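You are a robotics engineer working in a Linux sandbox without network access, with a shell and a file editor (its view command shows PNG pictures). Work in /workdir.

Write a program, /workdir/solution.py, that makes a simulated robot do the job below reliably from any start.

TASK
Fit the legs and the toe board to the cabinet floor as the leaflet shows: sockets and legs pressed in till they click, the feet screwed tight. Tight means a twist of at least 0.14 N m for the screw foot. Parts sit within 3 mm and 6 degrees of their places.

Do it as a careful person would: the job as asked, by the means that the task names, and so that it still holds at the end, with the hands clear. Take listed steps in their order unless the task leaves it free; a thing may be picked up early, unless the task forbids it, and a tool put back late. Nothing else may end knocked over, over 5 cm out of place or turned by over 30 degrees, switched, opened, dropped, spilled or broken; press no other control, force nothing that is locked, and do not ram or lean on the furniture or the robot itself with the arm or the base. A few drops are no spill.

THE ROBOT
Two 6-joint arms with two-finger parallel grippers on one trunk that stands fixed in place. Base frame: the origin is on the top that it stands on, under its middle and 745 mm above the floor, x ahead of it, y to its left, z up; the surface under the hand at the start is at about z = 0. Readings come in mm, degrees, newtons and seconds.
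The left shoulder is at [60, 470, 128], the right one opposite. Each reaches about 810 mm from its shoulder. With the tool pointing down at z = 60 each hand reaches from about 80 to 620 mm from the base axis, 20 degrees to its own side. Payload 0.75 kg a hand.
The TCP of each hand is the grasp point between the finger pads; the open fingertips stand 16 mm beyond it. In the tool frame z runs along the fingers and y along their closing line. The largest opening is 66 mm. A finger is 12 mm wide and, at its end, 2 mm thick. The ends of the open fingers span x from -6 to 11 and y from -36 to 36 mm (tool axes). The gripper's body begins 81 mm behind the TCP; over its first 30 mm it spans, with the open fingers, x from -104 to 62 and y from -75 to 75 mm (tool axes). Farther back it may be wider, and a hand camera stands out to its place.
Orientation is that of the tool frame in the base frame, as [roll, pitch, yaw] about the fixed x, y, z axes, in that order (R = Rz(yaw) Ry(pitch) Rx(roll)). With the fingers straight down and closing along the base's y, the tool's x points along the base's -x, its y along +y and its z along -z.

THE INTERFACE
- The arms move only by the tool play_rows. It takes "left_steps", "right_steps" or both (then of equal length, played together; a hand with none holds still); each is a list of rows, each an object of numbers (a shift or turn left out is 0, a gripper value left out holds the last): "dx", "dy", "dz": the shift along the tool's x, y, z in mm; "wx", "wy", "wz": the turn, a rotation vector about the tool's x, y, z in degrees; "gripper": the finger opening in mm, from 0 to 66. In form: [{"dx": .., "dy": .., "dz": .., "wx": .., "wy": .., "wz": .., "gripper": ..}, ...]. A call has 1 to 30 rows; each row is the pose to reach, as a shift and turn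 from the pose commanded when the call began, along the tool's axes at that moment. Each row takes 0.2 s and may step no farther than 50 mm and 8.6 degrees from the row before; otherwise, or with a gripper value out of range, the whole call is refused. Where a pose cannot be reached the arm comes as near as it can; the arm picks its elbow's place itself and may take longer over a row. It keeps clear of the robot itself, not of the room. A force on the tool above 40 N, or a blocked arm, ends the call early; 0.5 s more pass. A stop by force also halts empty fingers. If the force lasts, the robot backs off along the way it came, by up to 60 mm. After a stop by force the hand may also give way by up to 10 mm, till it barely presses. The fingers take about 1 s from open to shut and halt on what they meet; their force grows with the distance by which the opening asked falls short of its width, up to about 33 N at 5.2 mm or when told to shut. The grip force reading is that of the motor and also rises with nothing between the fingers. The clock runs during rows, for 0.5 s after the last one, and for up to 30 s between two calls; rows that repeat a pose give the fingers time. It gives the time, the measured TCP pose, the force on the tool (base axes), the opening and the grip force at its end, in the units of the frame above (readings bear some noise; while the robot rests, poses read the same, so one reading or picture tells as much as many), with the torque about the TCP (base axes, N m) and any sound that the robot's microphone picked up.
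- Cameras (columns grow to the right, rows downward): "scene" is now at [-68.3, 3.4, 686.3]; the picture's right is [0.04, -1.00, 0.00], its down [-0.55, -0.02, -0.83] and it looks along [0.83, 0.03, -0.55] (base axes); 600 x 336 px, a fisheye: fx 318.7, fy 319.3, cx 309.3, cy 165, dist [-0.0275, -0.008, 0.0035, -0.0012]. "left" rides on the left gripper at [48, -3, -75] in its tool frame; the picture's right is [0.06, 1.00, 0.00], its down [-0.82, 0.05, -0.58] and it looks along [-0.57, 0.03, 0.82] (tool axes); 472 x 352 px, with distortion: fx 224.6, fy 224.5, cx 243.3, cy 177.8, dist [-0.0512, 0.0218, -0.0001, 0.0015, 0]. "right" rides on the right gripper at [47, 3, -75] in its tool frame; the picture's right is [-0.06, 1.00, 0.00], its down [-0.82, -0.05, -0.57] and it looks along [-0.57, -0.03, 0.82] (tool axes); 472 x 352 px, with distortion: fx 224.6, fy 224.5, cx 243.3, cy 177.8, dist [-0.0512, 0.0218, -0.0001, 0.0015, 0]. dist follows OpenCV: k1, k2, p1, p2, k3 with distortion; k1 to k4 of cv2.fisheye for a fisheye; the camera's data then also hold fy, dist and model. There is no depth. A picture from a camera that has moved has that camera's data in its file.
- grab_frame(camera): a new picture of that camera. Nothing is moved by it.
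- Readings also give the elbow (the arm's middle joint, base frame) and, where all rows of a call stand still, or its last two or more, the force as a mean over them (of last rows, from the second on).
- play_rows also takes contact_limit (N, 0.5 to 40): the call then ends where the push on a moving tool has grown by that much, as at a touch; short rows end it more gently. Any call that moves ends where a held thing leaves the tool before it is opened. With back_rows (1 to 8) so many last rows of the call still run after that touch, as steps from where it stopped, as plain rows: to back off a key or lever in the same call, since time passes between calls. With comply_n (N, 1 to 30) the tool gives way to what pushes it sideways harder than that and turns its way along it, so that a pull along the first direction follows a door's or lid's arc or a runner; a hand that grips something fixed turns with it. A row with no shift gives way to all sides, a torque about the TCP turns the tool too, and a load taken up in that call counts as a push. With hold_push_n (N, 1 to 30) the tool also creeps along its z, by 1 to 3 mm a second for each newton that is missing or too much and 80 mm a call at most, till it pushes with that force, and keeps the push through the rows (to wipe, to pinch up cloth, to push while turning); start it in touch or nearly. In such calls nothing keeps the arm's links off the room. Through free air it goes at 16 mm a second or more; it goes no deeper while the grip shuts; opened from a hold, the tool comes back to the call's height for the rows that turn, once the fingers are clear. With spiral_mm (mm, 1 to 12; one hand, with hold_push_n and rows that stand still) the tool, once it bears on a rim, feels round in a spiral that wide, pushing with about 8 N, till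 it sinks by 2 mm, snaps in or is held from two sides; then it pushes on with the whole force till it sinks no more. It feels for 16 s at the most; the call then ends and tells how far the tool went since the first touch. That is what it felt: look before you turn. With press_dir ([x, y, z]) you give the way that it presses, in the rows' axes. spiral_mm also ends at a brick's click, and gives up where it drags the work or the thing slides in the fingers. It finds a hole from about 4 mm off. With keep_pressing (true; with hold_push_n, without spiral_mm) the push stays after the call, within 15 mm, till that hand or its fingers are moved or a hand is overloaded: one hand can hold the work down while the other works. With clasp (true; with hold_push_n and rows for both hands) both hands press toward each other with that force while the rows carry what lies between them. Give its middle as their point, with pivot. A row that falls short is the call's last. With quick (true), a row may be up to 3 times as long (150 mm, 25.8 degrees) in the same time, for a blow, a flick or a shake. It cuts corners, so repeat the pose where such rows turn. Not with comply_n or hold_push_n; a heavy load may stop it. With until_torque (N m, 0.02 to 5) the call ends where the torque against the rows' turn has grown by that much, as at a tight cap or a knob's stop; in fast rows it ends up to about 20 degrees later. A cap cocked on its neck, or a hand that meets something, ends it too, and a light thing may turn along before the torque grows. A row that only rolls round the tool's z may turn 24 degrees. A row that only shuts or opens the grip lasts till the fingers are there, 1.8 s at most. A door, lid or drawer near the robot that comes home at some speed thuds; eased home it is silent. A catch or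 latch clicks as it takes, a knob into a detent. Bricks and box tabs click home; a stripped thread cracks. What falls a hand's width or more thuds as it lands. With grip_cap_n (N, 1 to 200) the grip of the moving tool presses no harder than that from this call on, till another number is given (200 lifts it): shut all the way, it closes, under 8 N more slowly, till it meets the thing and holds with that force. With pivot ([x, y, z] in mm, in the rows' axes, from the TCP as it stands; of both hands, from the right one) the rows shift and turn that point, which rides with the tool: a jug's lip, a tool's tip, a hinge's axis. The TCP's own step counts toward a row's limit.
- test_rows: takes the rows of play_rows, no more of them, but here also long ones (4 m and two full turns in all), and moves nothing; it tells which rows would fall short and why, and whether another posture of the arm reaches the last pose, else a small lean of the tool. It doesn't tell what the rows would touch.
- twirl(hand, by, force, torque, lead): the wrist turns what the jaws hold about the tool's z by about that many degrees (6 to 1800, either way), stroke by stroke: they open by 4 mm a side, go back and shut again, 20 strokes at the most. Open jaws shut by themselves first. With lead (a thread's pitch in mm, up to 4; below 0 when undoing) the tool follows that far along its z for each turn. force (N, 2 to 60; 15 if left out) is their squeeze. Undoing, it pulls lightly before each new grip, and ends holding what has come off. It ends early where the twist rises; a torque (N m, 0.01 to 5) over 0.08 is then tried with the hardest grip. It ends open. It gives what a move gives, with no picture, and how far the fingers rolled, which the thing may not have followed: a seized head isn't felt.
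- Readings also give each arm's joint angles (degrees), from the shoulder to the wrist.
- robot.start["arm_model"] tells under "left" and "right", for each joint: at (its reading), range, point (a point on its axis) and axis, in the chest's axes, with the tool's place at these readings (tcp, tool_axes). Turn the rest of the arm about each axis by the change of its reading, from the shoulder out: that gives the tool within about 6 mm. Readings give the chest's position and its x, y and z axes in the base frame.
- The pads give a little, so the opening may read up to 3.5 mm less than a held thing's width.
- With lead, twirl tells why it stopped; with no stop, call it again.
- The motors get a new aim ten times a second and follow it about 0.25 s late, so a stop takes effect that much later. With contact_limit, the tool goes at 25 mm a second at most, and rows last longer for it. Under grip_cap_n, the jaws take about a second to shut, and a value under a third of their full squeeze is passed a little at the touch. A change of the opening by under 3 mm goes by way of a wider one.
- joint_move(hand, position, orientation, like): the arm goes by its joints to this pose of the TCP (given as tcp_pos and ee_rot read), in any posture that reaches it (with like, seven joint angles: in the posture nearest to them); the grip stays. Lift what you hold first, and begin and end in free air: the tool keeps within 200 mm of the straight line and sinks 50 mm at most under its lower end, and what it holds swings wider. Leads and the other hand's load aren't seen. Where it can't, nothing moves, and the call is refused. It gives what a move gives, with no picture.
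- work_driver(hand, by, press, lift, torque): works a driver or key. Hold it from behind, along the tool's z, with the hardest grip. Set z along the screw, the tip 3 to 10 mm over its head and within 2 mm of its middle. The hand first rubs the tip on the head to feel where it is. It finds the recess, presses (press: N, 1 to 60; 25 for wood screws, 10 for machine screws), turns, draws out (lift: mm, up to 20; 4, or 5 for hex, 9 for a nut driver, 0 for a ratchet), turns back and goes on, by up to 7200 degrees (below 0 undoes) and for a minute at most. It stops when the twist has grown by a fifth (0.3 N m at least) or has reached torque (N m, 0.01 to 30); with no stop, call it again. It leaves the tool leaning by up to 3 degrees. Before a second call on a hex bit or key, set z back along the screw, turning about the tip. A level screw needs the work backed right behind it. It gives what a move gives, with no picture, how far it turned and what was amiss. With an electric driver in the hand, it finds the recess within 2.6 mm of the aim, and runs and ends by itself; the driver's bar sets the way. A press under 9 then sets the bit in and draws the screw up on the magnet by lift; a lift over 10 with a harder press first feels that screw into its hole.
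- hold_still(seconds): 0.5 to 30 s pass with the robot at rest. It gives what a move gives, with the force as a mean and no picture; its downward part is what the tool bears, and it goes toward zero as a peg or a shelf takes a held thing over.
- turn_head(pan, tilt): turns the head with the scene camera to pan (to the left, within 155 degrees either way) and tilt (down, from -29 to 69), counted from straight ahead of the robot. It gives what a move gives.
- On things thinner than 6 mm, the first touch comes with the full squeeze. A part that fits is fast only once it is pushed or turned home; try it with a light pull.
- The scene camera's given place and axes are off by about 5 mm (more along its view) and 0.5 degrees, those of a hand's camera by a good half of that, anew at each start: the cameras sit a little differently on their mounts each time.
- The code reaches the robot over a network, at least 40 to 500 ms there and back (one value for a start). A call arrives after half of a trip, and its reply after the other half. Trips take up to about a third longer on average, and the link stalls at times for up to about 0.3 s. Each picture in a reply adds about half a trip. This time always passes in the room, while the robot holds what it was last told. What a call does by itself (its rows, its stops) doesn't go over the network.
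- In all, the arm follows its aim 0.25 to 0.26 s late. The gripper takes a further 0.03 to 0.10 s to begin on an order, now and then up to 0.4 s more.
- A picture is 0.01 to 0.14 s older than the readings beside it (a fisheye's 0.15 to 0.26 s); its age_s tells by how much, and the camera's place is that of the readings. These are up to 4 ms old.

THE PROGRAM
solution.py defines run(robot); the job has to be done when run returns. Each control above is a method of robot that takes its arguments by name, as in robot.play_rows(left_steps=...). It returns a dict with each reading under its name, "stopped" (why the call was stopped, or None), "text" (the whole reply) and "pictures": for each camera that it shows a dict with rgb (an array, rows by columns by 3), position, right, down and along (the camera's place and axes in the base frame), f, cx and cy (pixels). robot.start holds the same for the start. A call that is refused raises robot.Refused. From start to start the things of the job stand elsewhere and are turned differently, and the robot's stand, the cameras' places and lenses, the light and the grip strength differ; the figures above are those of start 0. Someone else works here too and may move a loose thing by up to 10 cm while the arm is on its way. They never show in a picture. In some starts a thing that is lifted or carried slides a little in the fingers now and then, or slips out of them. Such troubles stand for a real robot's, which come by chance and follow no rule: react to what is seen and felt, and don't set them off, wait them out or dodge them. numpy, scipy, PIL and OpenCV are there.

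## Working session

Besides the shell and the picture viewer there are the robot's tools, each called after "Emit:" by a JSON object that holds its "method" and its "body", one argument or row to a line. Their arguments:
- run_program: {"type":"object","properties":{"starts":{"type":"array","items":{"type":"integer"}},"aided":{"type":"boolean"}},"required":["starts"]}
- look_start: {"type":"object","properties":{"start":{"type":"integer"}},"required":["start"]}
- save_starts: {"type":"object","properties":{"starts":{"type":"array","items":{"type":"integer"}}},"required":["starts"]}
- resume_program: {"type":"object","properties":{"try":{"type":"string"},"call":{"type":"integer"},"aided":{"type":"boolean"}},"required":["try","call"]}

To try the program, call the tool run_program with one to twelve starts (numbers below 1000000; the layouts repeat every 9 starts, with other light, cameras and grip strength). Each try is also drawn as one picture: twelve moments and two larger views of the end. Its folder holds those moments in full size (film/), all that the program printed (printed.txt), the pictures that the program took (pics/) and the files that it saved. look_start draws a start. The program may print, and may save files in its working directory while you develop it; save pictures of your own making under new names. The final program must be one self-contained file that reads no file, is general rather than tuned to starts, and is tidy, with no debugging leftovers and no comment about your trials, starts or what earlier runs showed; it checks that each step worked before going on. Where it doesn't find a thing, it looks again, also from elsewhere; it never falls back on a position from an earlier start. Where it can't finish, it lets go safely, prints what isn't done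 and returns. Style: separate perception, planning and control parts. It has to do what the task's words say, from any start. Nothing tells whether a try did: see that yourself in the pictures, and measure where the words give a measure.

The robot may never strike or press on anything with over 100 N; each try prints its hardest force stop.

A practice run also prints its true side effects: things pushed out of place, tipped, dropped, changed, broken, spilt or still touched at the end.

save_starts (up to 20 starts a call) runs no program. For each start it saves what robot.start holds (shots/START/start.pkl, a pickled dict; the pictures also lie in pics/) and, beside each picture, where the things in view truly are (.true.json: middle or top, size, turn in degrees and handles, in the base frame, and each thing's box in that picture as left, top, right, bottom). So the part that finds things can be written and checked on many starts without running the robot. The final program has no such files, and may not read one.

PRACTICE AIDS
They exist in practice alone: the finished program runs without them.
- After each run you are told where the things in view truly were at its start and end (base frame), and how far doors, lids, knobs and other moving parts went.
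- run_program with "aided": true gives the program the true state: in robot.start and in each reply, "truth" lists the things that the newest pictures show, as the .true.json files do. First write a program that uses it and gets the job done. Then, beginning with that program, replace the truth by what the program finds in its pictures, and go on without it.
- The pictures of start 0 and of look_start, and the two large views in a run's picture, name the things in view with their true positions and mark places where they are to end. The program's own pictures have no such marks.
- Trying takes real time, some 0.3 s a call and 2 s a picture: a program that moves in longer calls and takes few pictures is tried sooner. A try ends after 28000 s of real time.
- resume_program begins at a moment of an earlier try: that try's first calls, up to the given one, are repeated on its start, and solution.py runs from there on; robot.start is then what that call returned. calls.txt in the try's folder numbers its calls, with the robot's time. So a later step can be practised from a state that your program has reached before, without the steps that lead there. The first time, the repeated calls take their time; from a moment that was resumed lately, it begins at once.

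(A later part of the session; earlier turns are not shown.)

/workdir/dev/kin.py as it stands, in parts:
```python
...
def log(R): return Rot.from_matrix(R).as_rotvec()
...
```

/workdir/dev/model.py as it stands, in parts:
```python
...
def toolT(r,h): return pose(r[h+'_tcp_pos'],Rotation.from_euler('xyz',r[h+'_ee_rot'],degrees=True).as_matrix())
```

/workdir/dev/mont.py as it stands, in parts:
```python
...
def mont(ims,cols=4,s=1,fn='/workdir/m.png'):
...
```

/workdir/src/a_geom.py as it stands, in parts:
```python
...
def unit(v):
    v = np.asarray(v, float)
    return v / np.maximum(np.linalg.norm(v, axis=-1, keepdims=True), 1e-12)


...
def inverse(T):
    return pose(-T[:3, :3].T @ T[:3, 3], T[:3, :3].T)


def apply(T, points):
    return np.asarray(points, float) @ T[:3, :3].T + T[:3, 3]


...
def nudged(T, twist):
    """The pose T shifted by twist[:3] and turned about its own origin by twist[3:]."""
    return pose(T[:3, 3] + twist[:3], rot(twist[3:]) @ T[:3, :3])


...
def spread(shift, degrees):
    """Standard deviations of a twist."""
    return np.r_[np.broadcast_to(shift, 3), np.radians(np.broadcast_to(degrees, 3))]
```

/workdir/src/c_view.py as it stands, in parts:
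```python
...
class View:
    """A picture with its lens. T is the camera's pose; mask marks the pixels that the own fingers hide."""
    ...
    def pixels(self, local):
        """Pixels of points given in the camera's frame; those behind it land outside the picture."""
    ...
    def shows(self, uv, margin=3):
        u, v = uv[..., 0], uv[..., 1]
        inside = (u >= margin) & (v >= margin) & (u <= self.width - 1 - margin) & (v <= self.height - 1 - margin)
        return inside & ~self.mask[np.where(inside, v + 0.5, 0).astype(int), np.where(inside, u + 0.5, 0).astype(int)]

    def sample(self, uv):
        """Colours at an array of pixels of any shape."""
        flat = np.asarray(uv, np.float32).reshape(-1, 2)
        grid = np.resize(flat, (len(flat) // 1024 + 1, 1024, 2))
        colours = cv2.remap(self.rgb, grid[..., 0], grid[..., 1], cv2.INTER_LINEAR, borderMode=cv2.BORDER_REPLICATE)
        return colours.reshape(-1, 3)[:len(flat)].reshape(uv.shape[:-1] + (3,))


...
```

```bash
cd /workdir && cat dev/lib.py dev/model.py dev/kin.py dev/base.py dev/e2.py
```

```text
import sys,pickle,time
sys.path.insert(0,'/workdir/dev')
for f in ('src/a_geom.py','src/b_shapes.py','src/c_view.py','dev/model.py'):
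    exec(compile(open('/workdir/'+f).read(),f,'exec'))
from mont import mont
np.set_printoptions(precision=2,suppress=True,linewidth=220)
def mk(P):
    S={}
    S['socket']=Shape(Lathe([(0,-12,'black'),(P['s_peg'],-12,'black'),(P['s_peg'],0,'black'),(P['s_fl'],0,'black'),(P['s_fl'],P['s_flh'],'black'),(P['s_out'],P['s_flh'],'black'),(P['s_out'],P['s_h'],'black'),(P['s_in'],P['s_h'],'cavity'),(P['s_in'],P['s_flh'],'cavity'),(0,P['s_flh'],'cavity')]))
    S['leg']=Shape(Lathe([(0,0,'steel'),(P['l_r'],0,'steel'),(P['l_r'],68-P['l_ch'],'brass'),(P['l_c'],68-P['l_ch'],'brass'),(P['l_c'],P['l_h'],'brass'),(P['l_in'],P['l_h'],'cavity'),(P['l_in'],30,'cavity'),(0,30,'cavity')]))
    S['foot']=Shape(Lathe([(0,-P['f_st'],'black'),(P['f_sr'],-P['f_st'],'black'),(P['f_sr'],0,'black'),(P['f_r'],0,'black'),(P['f_r'],P['f_h1'],'black'),(P['f_r2'],P['f_h'],'black'),(P['f_pad'],P['f_h'],'pad'),(0,P['f_h'],'pad')]))
    S['clip']=Shape(Lathe([(P['c_in'],0,'white'),(P['c_out'],0,'white'),(P['c_out'],P['c_h'],'white'),(P['c_in'],P['c_h'],'white'),(P['c_in'],0,'white')]),
        Block((-P['c_x0'],-P['c_bw'],P['c_bz']),(-19,P['c_bw'],P['c_h']),'white'),
        Block((-P['c_x1'],-P['c_w'],P['c_z0']),(-P['c_x0'],P['c_w'],P['c_z1']),'white'),
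        Block((-P['c_x3'],-P['c_w'],P['c_z0']),(-P['c_x2'],P['c_w'],P['c_z1']),'white'),
        Block((-P['c_x2'],-P['c_w'],P['c_z0']),(-P['c_x1'],P['c_w'],P['c_zf']),'white'))
    S['board']=Shape(Block((-152.5,-6,0),(152.5,6,80),'white'))
    hole=Lathe([(P['h_r'],0.05,'bore'),(0,0.05,'bore')])
    S['panel']=Shape(Block((-P['p_x'],-P['p_y'],-18),(P['p_x'],P['p_y'],0),'birch'),Block((P['b_x0'],-P['b_y'],0),(P['b_x1'],P['b_y'],0.05),'blue'),
        Block((-P['p_x']-P['band'],-P['p_y'],-18),(-P['p_x'],P['p_y'],0),'white'),*[(hole,(x,y,0)) for x in (P['h_x0'],P['h_x1']) for y in (-P['h_y'],P['h_y'])])
    return S
P0=dict(s_peg=5.8,s_fl=25.5,s_flh=3,s_out=20.5,s_h=25,s_in=16.5,l_r=16,l_c=16.5,l_ch=7,l_h=68,l_in=12,f_st=19,f_sr=11,f_r=23,f_h1=11,f_r2=20,f_h=14,f_pad=15,
  c_in=17,c_out=21.5,c_h=12,c_bw=8,c_bz=0,c_x0=34,c_x1=37,c_x2=50.5,c_x3=53.5,c_w=14,c_z0=-22,c_z1=16,c_zf=-19,
  h_r=6,p_x=125,p_y=152.5,b_x0=-122,b_x1=-104,b_y=100,band=0.6,cb_x=135.5,cb_y=163,cb_x1=91,cb_y1=118,cb_z=22,bh_x0=398,bh_x1=422,bh_y=421,bh_z=26,cb_x2=135.5,h_x0=-45,h_x1=85,h_y=105,
  z_sock=26,z_foot=34,z_clip=34,x_clip=455,
  j_x0=355,j_x1=685,j_y0=-327,j_y1=467,k_x0=520,k_x1=665,k_y0=-265,k_y1=-120,r_x0=378,r_x1=662,r_y0=338,r_y1=378,r_z=29,post=19.5)
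P0.update(s_fl=26,s_flh=3,s_out=20.5,s_in=16.7,s_h=25,l_r=16,l_c=16.4,l_ch=7,l_in=12.5,f_r=23.4,f_h1=11,f_r2=21,f_h=14,f_pad=16,c_in=16.75,c_out=21.5,c_h=12,c_x0=34,c_x1=37.3,c_x2=50.7,c_x3=53.5,c_w=15,c_z0=-26,c_z1=12,c_zf=-23,h_r=7.4,b_x0=-120,b_x1=-102,band=0.01,cb_x=134,cb_x2=134,z_clip=38,j_x0=354,j_x1=687,j_y0=-329.5,j_y1=469.5,r_x0=380,r_x1=660,r_z=32,bh_y=419,post=19.5)
def world(P,S=None):
    S=S or mk(P); T=[]
    T.append(Thing('panel',S['panel'],pose((520,70,30))))
    for x in(550,635):
        for y in(-150,-235): T.append(Thing('socket',S['socket'],pose((x,y,P['z_sock']))))
    for x in(403,481,559,637):
        T.append(Thing('leg',S['leg'],pose((x,280,12)))); T.append(Thing('foot',S['foot'],pose((x,358,P['z_foot']))))
    for y in(-150,-235):
        T.append(Thing('clip',S['clip'],pose((P['x_clip'],y,P['z_clip']))))
        T.append(Thing('post',Shape(Lathe([(P['post'],12,'beech'),(P['post'],P['z_clip'],'beech'),(15.5,P['z_clip'],'beech'),(15.5,P['z_clip']+5,'beech'),(0,P['z_clip']+5,'beech')])),pose((P['x_clip'],y,0))))
    T.append(Thing('board',S['board'],pose((520,435,12))))
    T.append(Thing('jig',Shape(Block((P['j_x0'],P['j_y0'],0),(P['j_x1'],P['j_y1'],12),'mat')),pose()))
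    cb=[]
    for sy in(-1,1):
        cb+=[Block((-P['cb_x'],sy*153,12),(-P['cb_x1'],sy*P['cb_y'],P['cb_z']),'beech'),Block((P['cb_x2'],sy*153,12),(P['cb_x1'],sy*P['cb_y'],P['cb_z']),'beech'),Block((-P['cb_x'],sy*153,12),(-125.7,sy*P['cb_y1'],P['cb_z']),'beech')]
    T.append(Thing('corners',Shape(*cb),pose((520,70,0))))
    T.append(Thing('holders',Shape(*[Block((sx*(520-P['bh_x0']),sy*6.5,12),(sx*(520-P['bh_x1']),sy*(435-P['bh_y']),P['bh_z']),'beech') for sx in(-1,1) for sy in(-1,1)]),pose((520,435,0))))
    T.append(Thing('block',Shape(Block((P['k_x0'],P['k_y0'],12),(P['k_x1'],P['k_y1'],P['z_sock']),'beech')),pose()))
    T.append(Thing('rack',Shape(Block((P['r_x0'],P['r_y0'],12),(P['r_x1'],P['r_y1'],P['r_z']),'beech')),pose()))
    T.append(Thing('backdrop',Shape(Block((0,-600,-20),(730,600,0),'bench')),pose()))
    return T
def darkmask(v,w):
    # crude finger mask from tool-frame hull
    v.mask=finger_mask(v,v.mount,w)
def finger_mask(v,mount,w):
    m=np.zeros((v.height,v.width),np.uint8)
    for sg in(-1,1):
        pts=np.array(FING)*[1,sg,1]+[0,sg*w/2,0]
        uv=np.vstack([v.pixels(apply(inverse(mount),a+np.linspace(0,1,12)[:,None]*(b-a))) for a,b in zip(pts,np.roll(pts,-1,0))])
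        cv2.fillPoly(m,[np.round(uv).astype(np.int32)],1)
    return cv2.dilate(m,np.ones((7,7),np.uint8))>0
FING=[(-5,0,16),(5,0,16),(5,2,16),(26,24,-37),(26,70,-37),(-40,70,-70),(-20,0,-70)]
def draw(v,fit,s=2,gam=0.8):
    im=cv2.resize((255*(np.clip(v.rgb,0,255)/255)**gam).astype(np.uint8),None,fx=s,fy=s,interpolation=cv2.INTER_CUBIC)
    cs,_=cv2.findContours(cv2.resize(v.mask.astype(np.uint8),None,fx=s,fy=s),cv2.RETR_LIST,cv2.CHAIN_APPROX_SIMPLE); cv2.drawContours(im,cs,-1,(0,255,255),1)
    for f in (fit if isinstance(fit,list) else [fit]):
        if len(f.edges.owner)==0: continue
        uv,n=f.edges.in_picture(f.view)
        for p,m in zip(uv,f.matched):
            cv2.circle(im,tuple(np.round(((p+0.5)*s-0.5)*16).astype(int)),20,(0,255,0) if m>0.3 else (255,0,0),-1,cv2.LINE_AA,4)
    return np.ascontiguousarray(im[::-1,::-1]) if not v.fisheye else im
def toolT(r,h): return pose(r[h+'_tcp_pos'],Rotation.from_euler('xyz',r[h+'_ee_rot'],degrees=True).as_matrix())
import numpy as np
from scipy.spatial.transform import Rotation as Rot
J=[0,1,3,4,5,6]
def rot(v):
    v=np.asarray(v,float); a=np.linalg.norm(v)
    if a<1e-12: return np.eye(3)
    k=v/a; K=np.array([[0,-k[2],k[1]],[k[2],0,-k[0]],[-k[1],k[0],0]])
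    return np.eye(3)+np.sin(a)*K+(1-np.cos(a))*K@K
def log(R): return Rot.from_matrix(R).as_rotvec()
class Kin:
    def __init__(s,start,hand):
        m=start['arm_model'][hand]; c=np.array([0,0,128.])
        s.q0=np.radians(np.array(m['at'])[J]); s.pt=np.array(m['point'])[J]+c; s.ax=np.array(m['axis'])[J]; s.ax/=np.linalg.norm(s.ax,axis=1)[:,None]
        s.p0=np.array(m['tcp'])+c; s.R0=Rot.from_matrix(np.array(m['tool_axes']).T).as_matrix(); s.lim=np.radians(np.array(m['range'])[J])
    def chain(s,q):
        R=np.eye(3); t=np.zeros(3); P=[];A=[]
        for i in range(6):
            P.append(R@s.pt[i]+t); A.append(R@s.ax[i])
            Q=rot(s.ax[i]*(q[i]-s.q0[i])); t=t+R@(s.pt[i]-Q@s.pt[i]); R=R@Q
        return R@s.p0+t,R@s.R0,np.array(P),np.array(A)
    def fk(s,q): return s.chain(q)[:2]
    def jac(s,q):
        p,R,P,A=s.chain(q); return np.vstack([np.cross(A,p-P).T,A.T])
    def ik(s,p,R,q):
        q=np.array(q,float); W=np.array([1,1,1,200,200,200.])
        for _ in range(60):
            pp,RR=s.fk(q); e=np.r_[p-pp,log(R@RR.T)]*W
            if np.abs(e).max()<1e-3: break
            Jm=s.jac(q)*W[:,None]; d=np.linalg.solve(Jm.T@Jm+4*np.eye(6),Jm.T@e); q+=d*min(1,0.3/np.abs(d).max())
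        return q,np.linalg.norm(e)
def qof(r,h): return np.radians(np.array(r[h+'_joint angles'])[J])
import numpy as np, cv2, pickle, math
from scipy.spatial.transform import Rotation as Rot
np.set_printoptions(precision=2,suppress=True,linewidth=200)
def rpy(R): return Rot.from_matrix(R).as_euler('xyz',degrees=True)
def mat(e): return Rot.from_euler('xyz',e,degrees=True).as_matrix()
def rv(v): return Rot.from_rotvec(v,degrees=True).as_matrix()
DOWN=np.diag([-1.,1,-1])
def down(yaw=0,pitch=0): return rv([0,0,yaw])@rv([0,pitch,0])@DOWN
LOG=[]
def keep(tag,r):
    LOG.append((tag,r)); return r
def dump():
    pickle.dump(LOG,open('log.pkl','wb'))
def jm(robot,hand,p,R):
    return robot.joint_move(hand=hand,position=[float(x) for x in p],orientation=[float(x) for x in rpy(R)])
SH={'left':np.array([60,470,128.]),'right':np.array([60,-470,128.])}
def lean(hand,p,tilt,daz=0,flip=False,az=None):
    d=np.asarray(p)[:2]-SH[hand][:2]
    a=np.degrees(np.arctan2(d[1],d[0]))+daz if az is None else az
    R=rv([0,0,a])@rv([0,-tilt,0])@DOWN
    return R@rv([0,0,180]) if flip else R
def run(robot):
    rng=np.random.default_rng(1)
    K={h:Kin(robot.start,h) for h in SH}
    r=robot.turn_head(pan=6,tilt=48)
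    robot.hold_still(seconds=0.6)
    keep('s',('scene',r,robot.grab_frame(camera='scene')))
    st={}
    def jmove(h,p,R):
        r=jm(robot,h,p,R); st[h]=K[h].ik(np.array(p,float),R,qof(r,h))[0]; keep('jm',(h,r,None,st[h].copy())); return r
    def go(h,q,grip=None,tag='go'):
        p0,R0=K[h].fk(st[h]); p1,R1=K[h].fk(q)
        n=int(max(1,np.ceil(np.linalg.norm(p1-p0)/25),np.ceil(np.degrees(np.linalg.norm(log(R0.T@R1)))/6)))
        rows=[]
        for i in range(1,n+1):
            p,R=K[h].fk(st[h]+(q-st[h])*i/n); d=R0.T@(p-p0); w=np.degrees(log(R0.T@R))
            row=dict(zip(['dx','dy','dz','wx','wy','wz'],map(float,[*d,*w])))
            if grip is not None: row['gripper']=grip
            rows.append(row)
        r=robot.play_rows(**{h+'_steps':rows}); st[h]=q.copy(); keep(tag,(h,r,None,q.copy()))
        if r['stopped']: print(r['stopped'])
        return r
    def goto(h,p,R,**k): 
        q,e=K[h].ik(np.array(p,float),R,st[h])
        if e>0.1: print('unreach',p); return None
        return go(h,q,**k)
    def pic(h,tag='pic'):
        r=robot.hold_still(seconds=0.5); keep(tag,(h,r,robot.grab_frame(camera=h),st[h].copy()))
    for h,sg in(('right',-1),('left',1)):
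        p=[400,sg*300,260]; jmove(h,p,lean(h,p,0))
        if h=='right':
            P=[([420,-200,200],0,-30),([420,-200,160],0,30),([440,-190,130],0,-36),([520,-190,130],15,-20),([600,-190,130],35,0),([540,-120,150],30,30),([430,-80,130],5,0),([430,-60,130],25,-40),([475,-35,110],45,0),([560,-35,130],45,0),([560,-35,130],45,30),([560,-35,130],45,-30),([400,-100,200],10,20)]
        else:
            P=[([380,320,220],0,20),([420,300,170],0,-40),([450,320,170],0,60),([500,320,170],25,20),([440,300,160],45,20),([440,175,160],0,0),([440,175,160],0,60),([440,175,160],0,-60),([560,175,150],30,0),([560,175,150],35,30),([450,0,130],45,0),([440,70,170],15,-40),([400,200,200],10,20)]
        for i,(p,t,da) in enumerate(P):
            if goto(h,p,lean(h,p,t,da)): pic(h)
            if i in(2,5,9):
                q0=st[h].copy()
                for k in range(14):
                    go(h,q0+np.radians(rng.uniform(-1,1,6)*[1,1.6,1.5,2,2,2]),tag='small')
                pic(h)
        for g in (45,30,12,0,66):
            go(h,st[h],grip=g); pic(h,'grip')
        p=[350,sg*380,260]; goto(h,p,lean(h,p,0))
    dump()
```

```bash
cd /workdir && cat dev/t3.py dev/t4.py dev/t5.py dev/mont.py; ls start0 start0/pics runs/003_start0/pics | head -60
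```

```text
from lib import *
from kin import Kin,qof
W=world(P0)
D={}
for s in (0,5,7):
  st=pickle.load(open(f'/workdir/shots/{s}/start.pkl','rb')); K={h:Kin(st,h) for h in('left','right')}
  last={}
  for i,(t,x) in enumerate(pickle.load(open(f'/workdir/runs/006_start{s}/log.pkl','rb'))):
    if x[0]=='scene': continue
    h,r,g,qc=x; Tt=toolT(r,h); q=K[h].ik(Tt[:3,3],Tt[:3,:3],qof(r,h))[0]
    if h not in last: last[h]=[q,np.zeros(6)]
    last[h]=[q,np.clip(last[h][1]+np.degrees(q-last[h][0])/0.3,-1,1)]
    if t not in('pic','grip'): continue
    v=View(g['pictures'][h]); T0=v.T.copy(); mount=inverse(Tt)@v.T
    v.mask=finger_mask(v,mount,r[h+'_grip_width'])
    f=Fit(v,W,np.diag(spread(6,3)**2),pivot=Tt[:3,3]).solve(4000)
    D.setdefault((s,h),[]).append(dict(i=i,q=q,qc=qc,dirn=last[h][1],Tt=Tt,Tc=T0,true=v.T,state=f.state,cov=f.cov,sup=f.support(),K=K[h]))
pickle.dump(D,open('err.pkl','wb'))
for k,L in D.items():
    print(k)
    for d in L:
        if k[0]!=7: print('  ',d['i'],np.degrees(d['q']).round(),d['state'][:3],np.degrees(d['state'][3:]),'sd',np.sqrt(np.diag(d['cov']))[:3],round(d['sup'][0],2))
from lib import *
D=pickle.load(open('err.pkl','rb'))
def skew(v): return np.array([[0,-v[2],v[1]],[v[2],0,-v[0]],[-v[1],v[0],0]])
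def frames(K,q):
    from kin import rot as kr
    R=np.eye(3); out=[R]
    for i in range(6):
        R=R@kr(K.ax[i]*q[i]) if False else R@kr(K.ax[i]*(q[i]-K.q0[i])); out.append(R)
    return out
def grav(K,q):
    p,R,P,A=K.chain(q)
    ms=[(2,(P[1]+P[2])/2,0.8),(3,(P[2]+P[3])/2,0.5),(4,(P[3]+P[4])/2,0.4),(6,p-R[:,2]*115,0.9)]
    return np.array([sum(m*9.81e-3*np.cross(c-P[j],[0,0,-1])@A[j] for k,c,m in ms if k>j) for j in range(6)])
def feats(d,which):
    K=d['K'];q=d['q']; p,R,P,A=K.chain(q); Jm=K.jac(q); cols=[];sd=[];nm=[]
    def add(c,s,n):
        for i in range(c.shape[1]): cols.append(c[:,i]); sd.append(s); nm.append(f'{n}{i}')
    Z=np.zeros((3,3))
    if 'o' in which: add(Jm*np.radians(1),3,'o')
    if 'm' in which: add(np.vstack([R,Z]),4,'mt'); add(np.vstack([Z,R])*np.radians(1),2,'mr')
    if 'b' in which: add(np.vstack([np.eye(3),Z]),5,'bt'); add(np.vstack([-skew(p-P[1]),np.eye(3)])*np.radians(1),1,'br')
    if 'g' in which: add(Jm[:,1:5]*grav(K,q)[1:5]*np.radians(1),0.7,'g')
    if 'G' in which: add(Jm[:,1:5]*np.tanh(grav(K,q)[1:5]/0.1)*np.radians(1),0.7,'G')
    if 'd' in which: add(Jm*d['dirn']*np.radians(1),0.3,'d')
    if 'l' in which:
        for j in (1,2): add(np.r_[unit(P[[2,4][j-1]]-P[j]),0,0,0][:,None],3,f'l{j}')
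    if 's' in which: add(Jm*q*np.radians(1),1,'s')
    if 'r' in which: add(np.vstack([Z,np.eye(3)])*np.radians(1),3,'wr')
    if 'k' in which:
        F=frames(K,q)
        for j in range(1,6): add(np.vstack([F[j],Z]),2,f'kt{j}'); add(np.vstack([-skew(p-P[j])@F[j],F[j]])*np.radians(1),0.5,f'kr{j}')
    if 'h' in which: add(Jm*np.sin(q)*np.radians(1),1,'hs'); add(Jm*np.cos(q)*np.radians(1),1,'hc')
    return np.array(cols).T,np.array(sd),nm
if __name__=='__main__':
  for which in ('om','omb','omg','ombg','ombgl','ombgd','ombgG','ombgs','ombgr','ombgk','ombgh','ombgldG'):
    tot=[];ps=[]
    for k,L in D.items():
        L=[d for d in L if d['i'] not in (74,76,78,80,157,159,161,163)]
        X=[feats(d,which) for d in L]; sd=X[0][1]
        Wt=[np.linalg.inv(d['cov']*0.5+np.diag(spread(0.25,0.05)**2)) for d in L]
        def solve(idx):
            H=np.diag(1/sd**2)+sum(X[i][0].T@Wt[i]@X[i][0] for i in idx); return np.linalg.solve(H,sum(X[i][0].T@Wt[i]@L[i]['state'] for i in idx))
        res=np.array([L[i]['state']-X[i][0]@solve([j for j in range(len(L)) if np.abs(L[j]['q']-L[i]['q']).max()>0.1]) for i in range(len(L))])
        tot.append((np.sqrt((res[:,:3]**2).mean()),np.degrees(np.sqrt((res[:,3:]**2).mean())))); ps.append(solve(range(len(L))))
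    print(which,np.array(tot).T.ravel())
    if which in('ombg','ombgldG'):
        print('   '+' '.join(f'{n:>5s}' for n in X[0][2]))
        for p in ps: print('   '+' '.join(f'{x:5.2f}' for x in p))
from lib import *
from kin import Kin,qof
from t4 import grav
rows={}
for s in (0,5,7):
  st=pickle.load(open(f'/workdir/shots/{s}/start.pkl','rb')); K={h:Kin(st,h) for h in('left','right')}
  last={}
  L=pickle.load(open(f'/workdir/runs/006_start{s}/log.pkl','rb'))
  for i,(t,x) in enumerate(L):
    if x[0]=='scene': continue
    h,r,g,qc=x; Tt=toolT(r,h); q=K[h].ik(Tt[:3,3],Tt[:3,:3],qof(r,h))[0]
    if t in('go','small'):
        q2=q
        if i+1<len(L) and L[i+1][0]=='pic': T2=toolT(L[i+1][1][1],h); q2=K[h].ik(T2[:3,3],T2[:3,:3],q)[0]
        rows.setdefault((s,h),[]).append((t,np.degrees(q-last[h]),np.degrees(q-qc),grav(K[h],q),np.degrees(q2-qc)))
    last[h]=q
for j in range(6):
  print('joint',j)
  for k,R in rows.items():
    out=[]
    for sg in(1,-1):
        S=[r for r in R if sg*r[1][j]>0.3]
        g=np.array([r[3][j] for r in S]); e=np.array([r[4][j] for r in S]); big=np.array([r[0]=='go' for r in S])
        A=np.c_[np.ones(len(g)),g-(dict([(1,6),(2,3),(4,0.5)]).get(j,0))] if j in(1,2,3,4) else np.ones((len(g),1))
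        c=np.linalg.lstsq(A,e,rcond=None)[0]; res=e-A@c
        out.append(f'{sg:+d} n={len(S)} c={c} sd={res.std():.2f} big={res[big].mean():.2f} g=[{g.min():.1f},{g.max():.1f}]')
    print('  ',k,' | '.join(out))
import pickle,cv2,numpy as np,sys
def mont(ims,cols=4,s=1,fn='/workdir/m.png'):
    out=[]
    for t,im in ims:
        im=cv2.resize(np.ascontiguousarray(im),None,fx=s,fy=s,interpolation=cv2.INTER_CUBIC) if s!=1 else np.ascontiguousarray(im).copy()
        cv2.putText(im,str(t),(4,16),0,0.55,(255,0,255),2); out.append(im)
    H=max(i.shape[0] for i in out);W=max(i.shape[1] for i in out)
    out=[np.pad(i,((0,H-i.shape[0]),(0,W-i.shape[1]),(0,0))) for i in out]
    while len(out)%cols: out.append(np.zeros_like(out[0]))
    cv2.imwrite(fn,np.vstack([np.hstack(out[i:i+cols]) for i in range(0,len(out),cols)])[:,:,::-1])
runs/003_start0/pics:
000_left.json
000_left.png
000_right.json
000_right.png
000_scene.json
000_scene.png
003_right.json
003_right.png
008_right.json
008_right.png
012_right.json
012_right.png

start0:
pics

start0/pics:
000_left.json
000_left.png
000_right.json
000_right.png
000_scene.json
000_scene.png
```

View /workdir/start0/pics/000_scene.png

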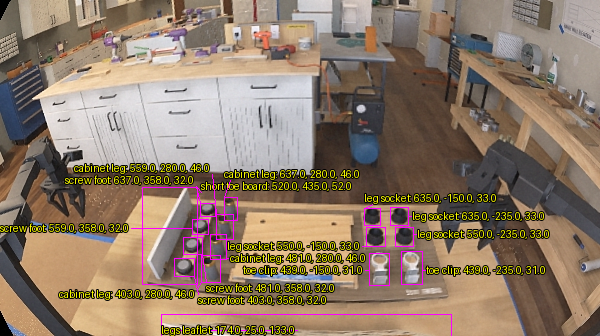

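```bash
cd /workdir/dev && cat > v1.py <<'E'
from lib import *
ims=[]
L=pickle.load(open('/workdir/runs/006_start0/log.pkl','rb'))
for i,(t,x) in enumerate(L):
    if t=='grip' and x[0]=='right': ims.append((f'{i} {x[1]["right_grip_width"]}',x[2]['pictures']['right']['rgb'][::-1,::-1]))
for i,(t,x) in enumerate(L):
    if t=='pic' and x[0]=='right' and len(ims)<6: ims.append((f'{i}',x[2]['pictures']['right']['rgb'][::-1,::-1]))
ims=[(t,(255*(im/255.)**0.6).astype(np.uint8)) for t,im in ims]
mont(ims,3,1.4)
E
python3 v1.py
```

```text
(no output)
```

View /workdir/m.png

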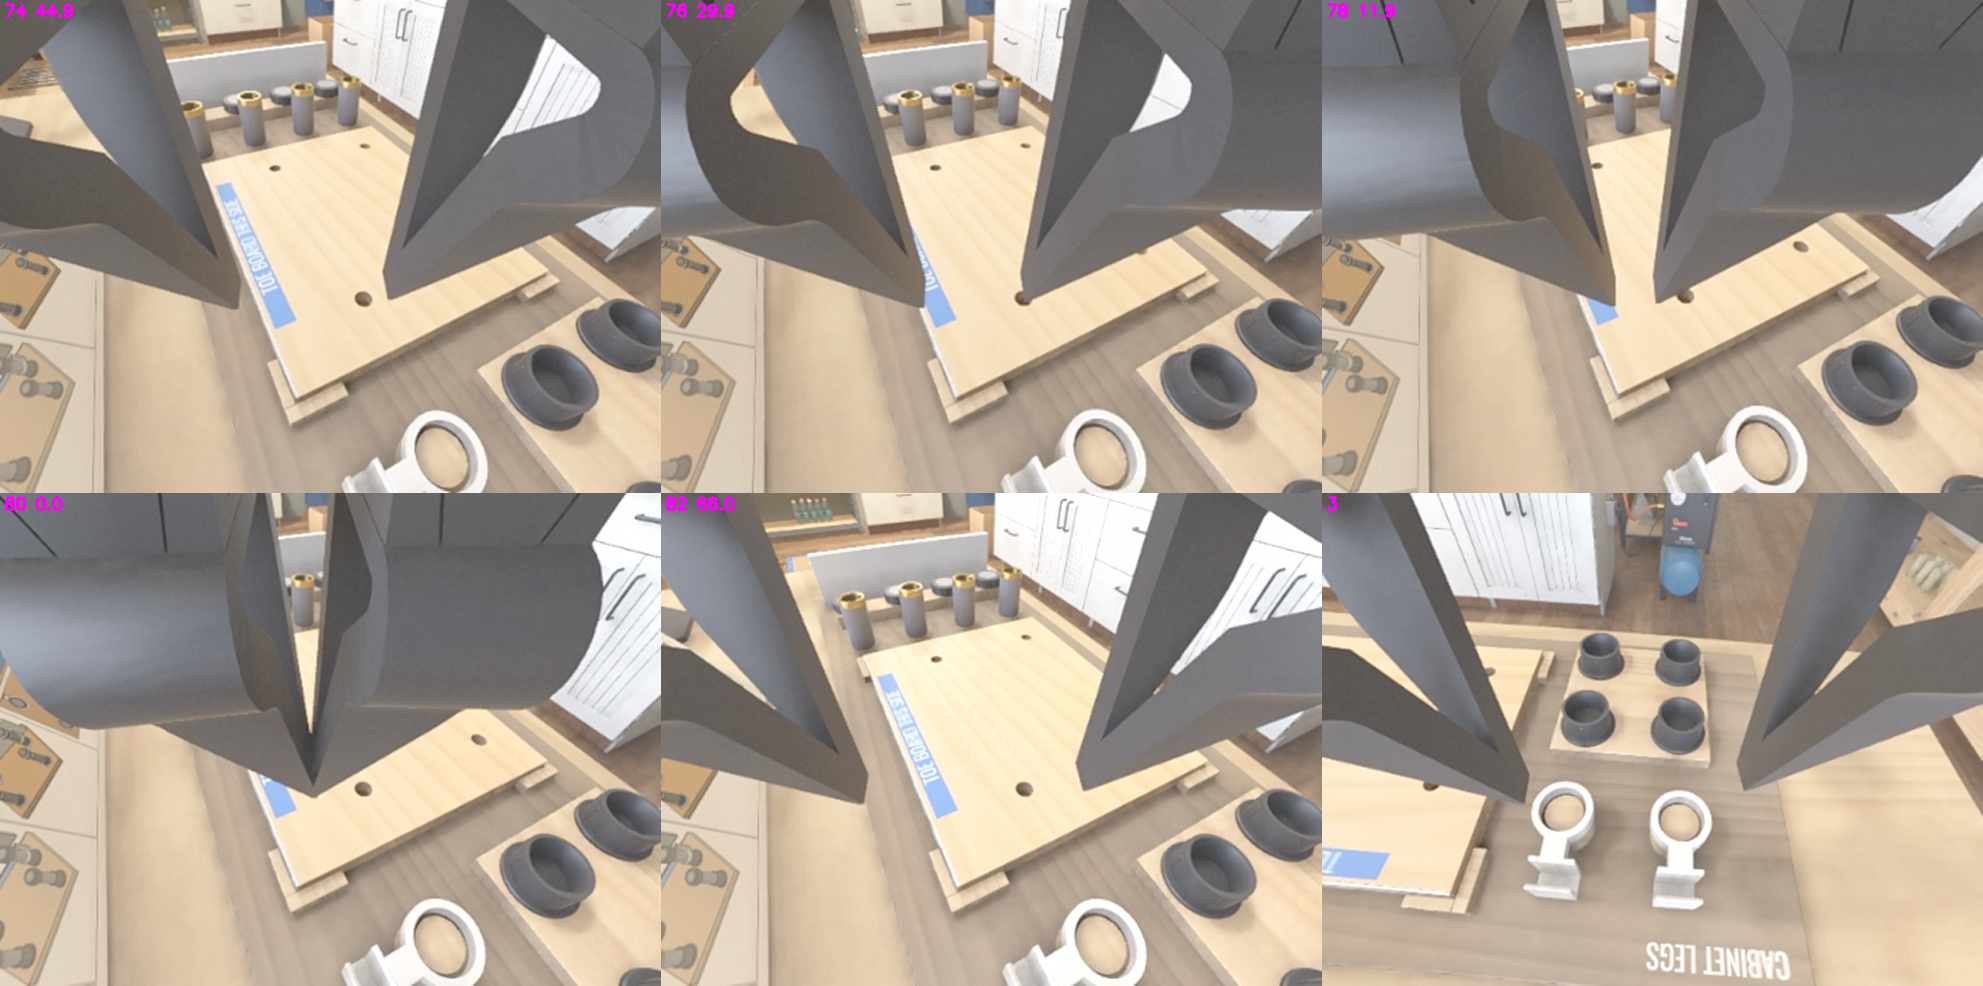

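```bash
cd /workdir/dev && cat > fing.py <<'E'
from lib import *
from scipy.optimize import least_squares
C=[]
for s in (0,5,7):
    L=pickle.load(open(f'/workdir/runs/006_start{s}/log.pkl','rb'))
    for h in('right','left'):
        V=[]
        for i,(t,x) in enumerate(L):
            if x[0]==h and (t=='grip' and x[1][h+'_grip_width']>5 or t=='pic' and len(V)<2):
                v=View(x[2]['pictures'][h]); V.append((v,inverse(toolT(x[1],h))@v.T,x[1][h+'_grip_width']))
        C.append(V)
for s in range(18):
    if s in(0,5,7): continue
    st=pickle.load(open(f'/workdir/shots/{s}/start.pkl','rb'))
    for h in('right','left'):
        v=View(st['pictures'][h]); C.append([(v,inverse(toolT(st,h))@v.T,st[h+'_grip_width'])])
for V in C[:10]: print(V[0][1][:3,3],V[0][2])
# outline: far root, far tip, near tip inner, near tip outer, near root
X=np.array([(-14,0,-35),(-5,0,16),(5,0,16),(5,2,16),(20,18,-22.)])
def segs(X): return [(X[0],X[1]),(X[1],X[2]),(X[3],X[4])]
SH=[np.linspace(0.05,0.95,14),np.linspace(0.25,0.75,3),np.linspace(0.08,0.9,14)]
def proj(v,mount,w,X,d):
    M=inverse(nudged(mount,d)); P=[];N=[]
    for sg in(-1,1):
        for (a,b),sh in zip(segs(X),SH):
            p=(a+sh[:,None]*(b-a)+[0,w/2,0])*[1,sg,1]; t=unit(b-a)*[1,sg,1]
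            uv=v.pixels(apply(M,p)); al=unit(v.pixels(apply(M,p+0.05*t))-uv); P.append(uv); N.append(np.c_[-al[:,1],al[:,0]]*sg)
    return np.vstack(P),np.vstack(N)
D=np.zeros((len(C),6))
for reach in (14,10,6,4,2,2):
    obs=[]
    for V,d in zip(C,D):
        o=[]
        for v,m,w in V:
            uv,n=proj(v,m,w,X,d); off=np.arange(-reach,reach+.01,0.25)
            g=v.sample(uv+(off[:,None,None]+0.75)*n).mean(-1)-v.sample(uv+(off[:,None,None]-0.75)*n).mean(-1)
            g=-g*SIGN if 'SIGN' in globals() else g
            if 'SIGN' not in globals(): SIGN=1 if -g.min(0).mean()>g.max(0).mean() else -1; g=-g*SIGN
            k=g.argmax(0); wt=(g.max(0)>15)*v.shows(uv)*(k>0)*(k<len(off)-1)
            o.append((uv+off[k][:,None]*n,n,wt))
        obs.append(o)
    def unpack(z):
        Y=X.copy(); Y[0,:2]=z[:2]; Y[1]=z[2:5]; Y[2]=z[5],z[3],z[4]; Y[3]=z[5],z[6],z[4]; Y[4,:2]=z[7:9]
        return Y,z[9:].reshape(-1,6)
    def res(z):
        Y,DD=unpack(z); r=[]
        for V,o,d in zip(C,obs,DD):
            for (v,m,w),(p,n,wt) in zip(V,o): r.append(((proj(v,m,w,Y,d)[0]-p)*n).sum(1)*wt)
            r.append(d/spread(2,0.3)*0.3)
        r.append([(Y[3,1]-Y[2,1]-2)*1])
        return np.concatenate(r)
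    z0=np.r_[X[0,:2],X[1],X[2,0],X[3,1],X[4,:2],D.ravel()]
    sp=np.zeros((len(res(z0)),len(z0)),bool); sp[:,:9]=1; a=0
    for k,V in enumerate(C): n=62*len(V)+6; sp[a:a+n,9+6*k:15+6*k]=1; a+=n
    r=least_squares(res,z0,loss='soft_l1',f_scale=0.4,jac_sparsity=sp,x_scale='jac',max_nfev=25)
    X,D=unpack(r.x); print(reach,np.median(np.abs(r.fun[r.fun!=0])),X.ravel())
print(np.c_[D[:,:3],np.degrees(D[:,3:])]); print(D.mean(0),D.std(0))
ims=[]
for V,d in list(zip(C,D))[:2]:
    for v,m,w in V[1:4]:
        im=cv2.resize((255*(np.clip(v.rgb,0,255)/255)**0.6).astype(np.uint8),None,fx=2,fy=2)
        for p in proj(v,m,w,X,d)[0]: cv2.circle(im,tuple(np.round(((p+0.5)*2-0.5)*16).astype(int)),20,(0,255,0),-1,cv2.LINE_AA,4)
        ims.append((w,im[::-1,::-1]))
mont(ims,3,0.7)
E
time python3 fing.py
```

```text
[ 47.36   3.12 -75.4 ] 66.0
[ 47.57  -3.49 -74.46] 66.0
[ 47.93   3.29 -75.05] 66.1
[ 47.3   -2.73 -74.87] 66.1
[ 47.35   2.96 -75.23] 66.0
[ 48.63  -3.64 -74.17] 66.0
[ 48.08   3.11 -75.43] 65.9
[ 47.18  -2.65 -74.56] 65.9
[ 48.08   2.97 -75.64] 66.0
[ 47.28  -2.96 -74.76] 66.0
14 0.3188706542298422 [-19.01   4.52 -35.    -1.66   0.29  16.98   8.21   0.29  16.98   8.21   4.31  16.98  15.92  25.09 -22.  ]
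10 0.2007668565662193 [-20.42   5.29 -35.    -1.52   0.02  16.58   8.55   0.02  16.58   8.55   0.98  16.58  16.42  17.15 -22.  ]
6 0.191416379703165 [-19.78   5.13 -35.    -1.47   0.05  15.37   8.34   0.05  15.37   8.34   2.18  15.37  16.02  18.16 -22.  ]
4 0.19368369330853713 [-19.84   5.14 -35.    -1.44   0.04  15.38   8.4    0.04  15.38   8.4    2.15  15.38  16.    18.22 -22.  ]
2 0.20559112048590036 [-19.82   5.13 -35.    -1.46   0.04  15.38   8.42   0.04  15.38   8.42   2.05  15.38  15.97  18.32 -22.  ]
2 0.21539639223692086 [-19.84   5.15 -35.    -1.46   0.04  15.38   8.41   0.04  15.38   8.41   2.08  15.38  15.98  18.28 -22.  ]
[[ 0.68 -1.92  2.81  0.11  0.28  0.21]
 [ 0.61 -0.95  0.95  0.03  0.23 -0.09]
 [ 0.54 -1.49  0.73 -0.02  0.13  0.14]
 [-3.29 -1.12  2.84  0.26 -0.   -0.32]
 [-0.3  -0.09 -0.12  0.04  0.15 -0.18]
 [-0.29  2.73 -8.59  0.16 -0.11 -0.25]
 [-0.38  0.73  1.21  0.13  0.54 -0.17]
 [ 3.01 -0.11 -0.45 -0.24  0.3  -0.12]
 [ 0.39 -1.6   1.21  0.21 -0.03 -0.17]
 [ 0.8  -0.24 -1.1  -0.   -0.09 -0.12]
 [-0.79 -0.01  1.76  0.48  0.08  0.28]
 [-4.64  1.04  1.04 -0.04 -0.17 -0.4 ]
 [-3.58 -1.32 -1.5  -0.29 -0.13  0.13]
 [-1.8   2.21  3.49 -0.44 -0.04 -0.09]
 [-0.27 -0.85  2.04  0.31 -0.12 -0.02]
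 [-2.45 -0.42  1.65  0.03 -0.37 -0.03]
 [ 3.45  0.74 -0.24  0.13 -0.21 -0.01]
 [ 0.86 -2.22  1.3  -0.32  0.18 -0.09]
 [-3.05  1.28  4.57 -0.19 -0.32  0.24]
 [ 2.21  0.78 -2.11 -0.1   0.02 -0.13]
 [-0.46  2.47 -1.55  0.17 -0.04  0.07]
 [ 0.08  0.52 -2.33  0.05 -0.06 -0.48]
 [-1.11 -0.19  4.48  0.27 -0.22 -0.17]
 [-1.1   0.38  3.19 -0.07  0.02  0.18]
 [-1.6   3.6   2.33  0.25  0.2   0.35]
 [ 3.15 -0.6  -6.54 -0.25 -0.16 -0.06]
 [-2.13 -2.91 -2.07  0.09 -0.13  0.09]
 [ 0.79  0.1  -2.06 -0.09 -0.05 -0.65]
 [ 2.86 -0.96 -1.3   0.4  -0.2   0.2 ]
 [-0.26 -1.46 -0.42 -0.07 -0.12 -0.29]
 [ 2.7  -0.58 -0.94  0.05  0.03  0.16]
 [ 2.42 -2.75 -3.69  0.06 -0.12 -0.14]
 [-0.06  2.05  1.98  0.08 -0.18  0.25]
 [ 2.98 -1.43 -8.32  0.03  0.33 -0.46]
 [ 1.97  2.93 -0.62  0.02  0.07 -0.18]
 [-1.41 -3.08 -6.27  0.    0.08 -0.05]]
[ 0.01 -0.13 -0.35  0.   -0.   -0.  ] [2.04 1.65 3.2  0.   0.   0.  ]
real	1m11.493s
user	1m10.354s
sys	0m0.381s
```

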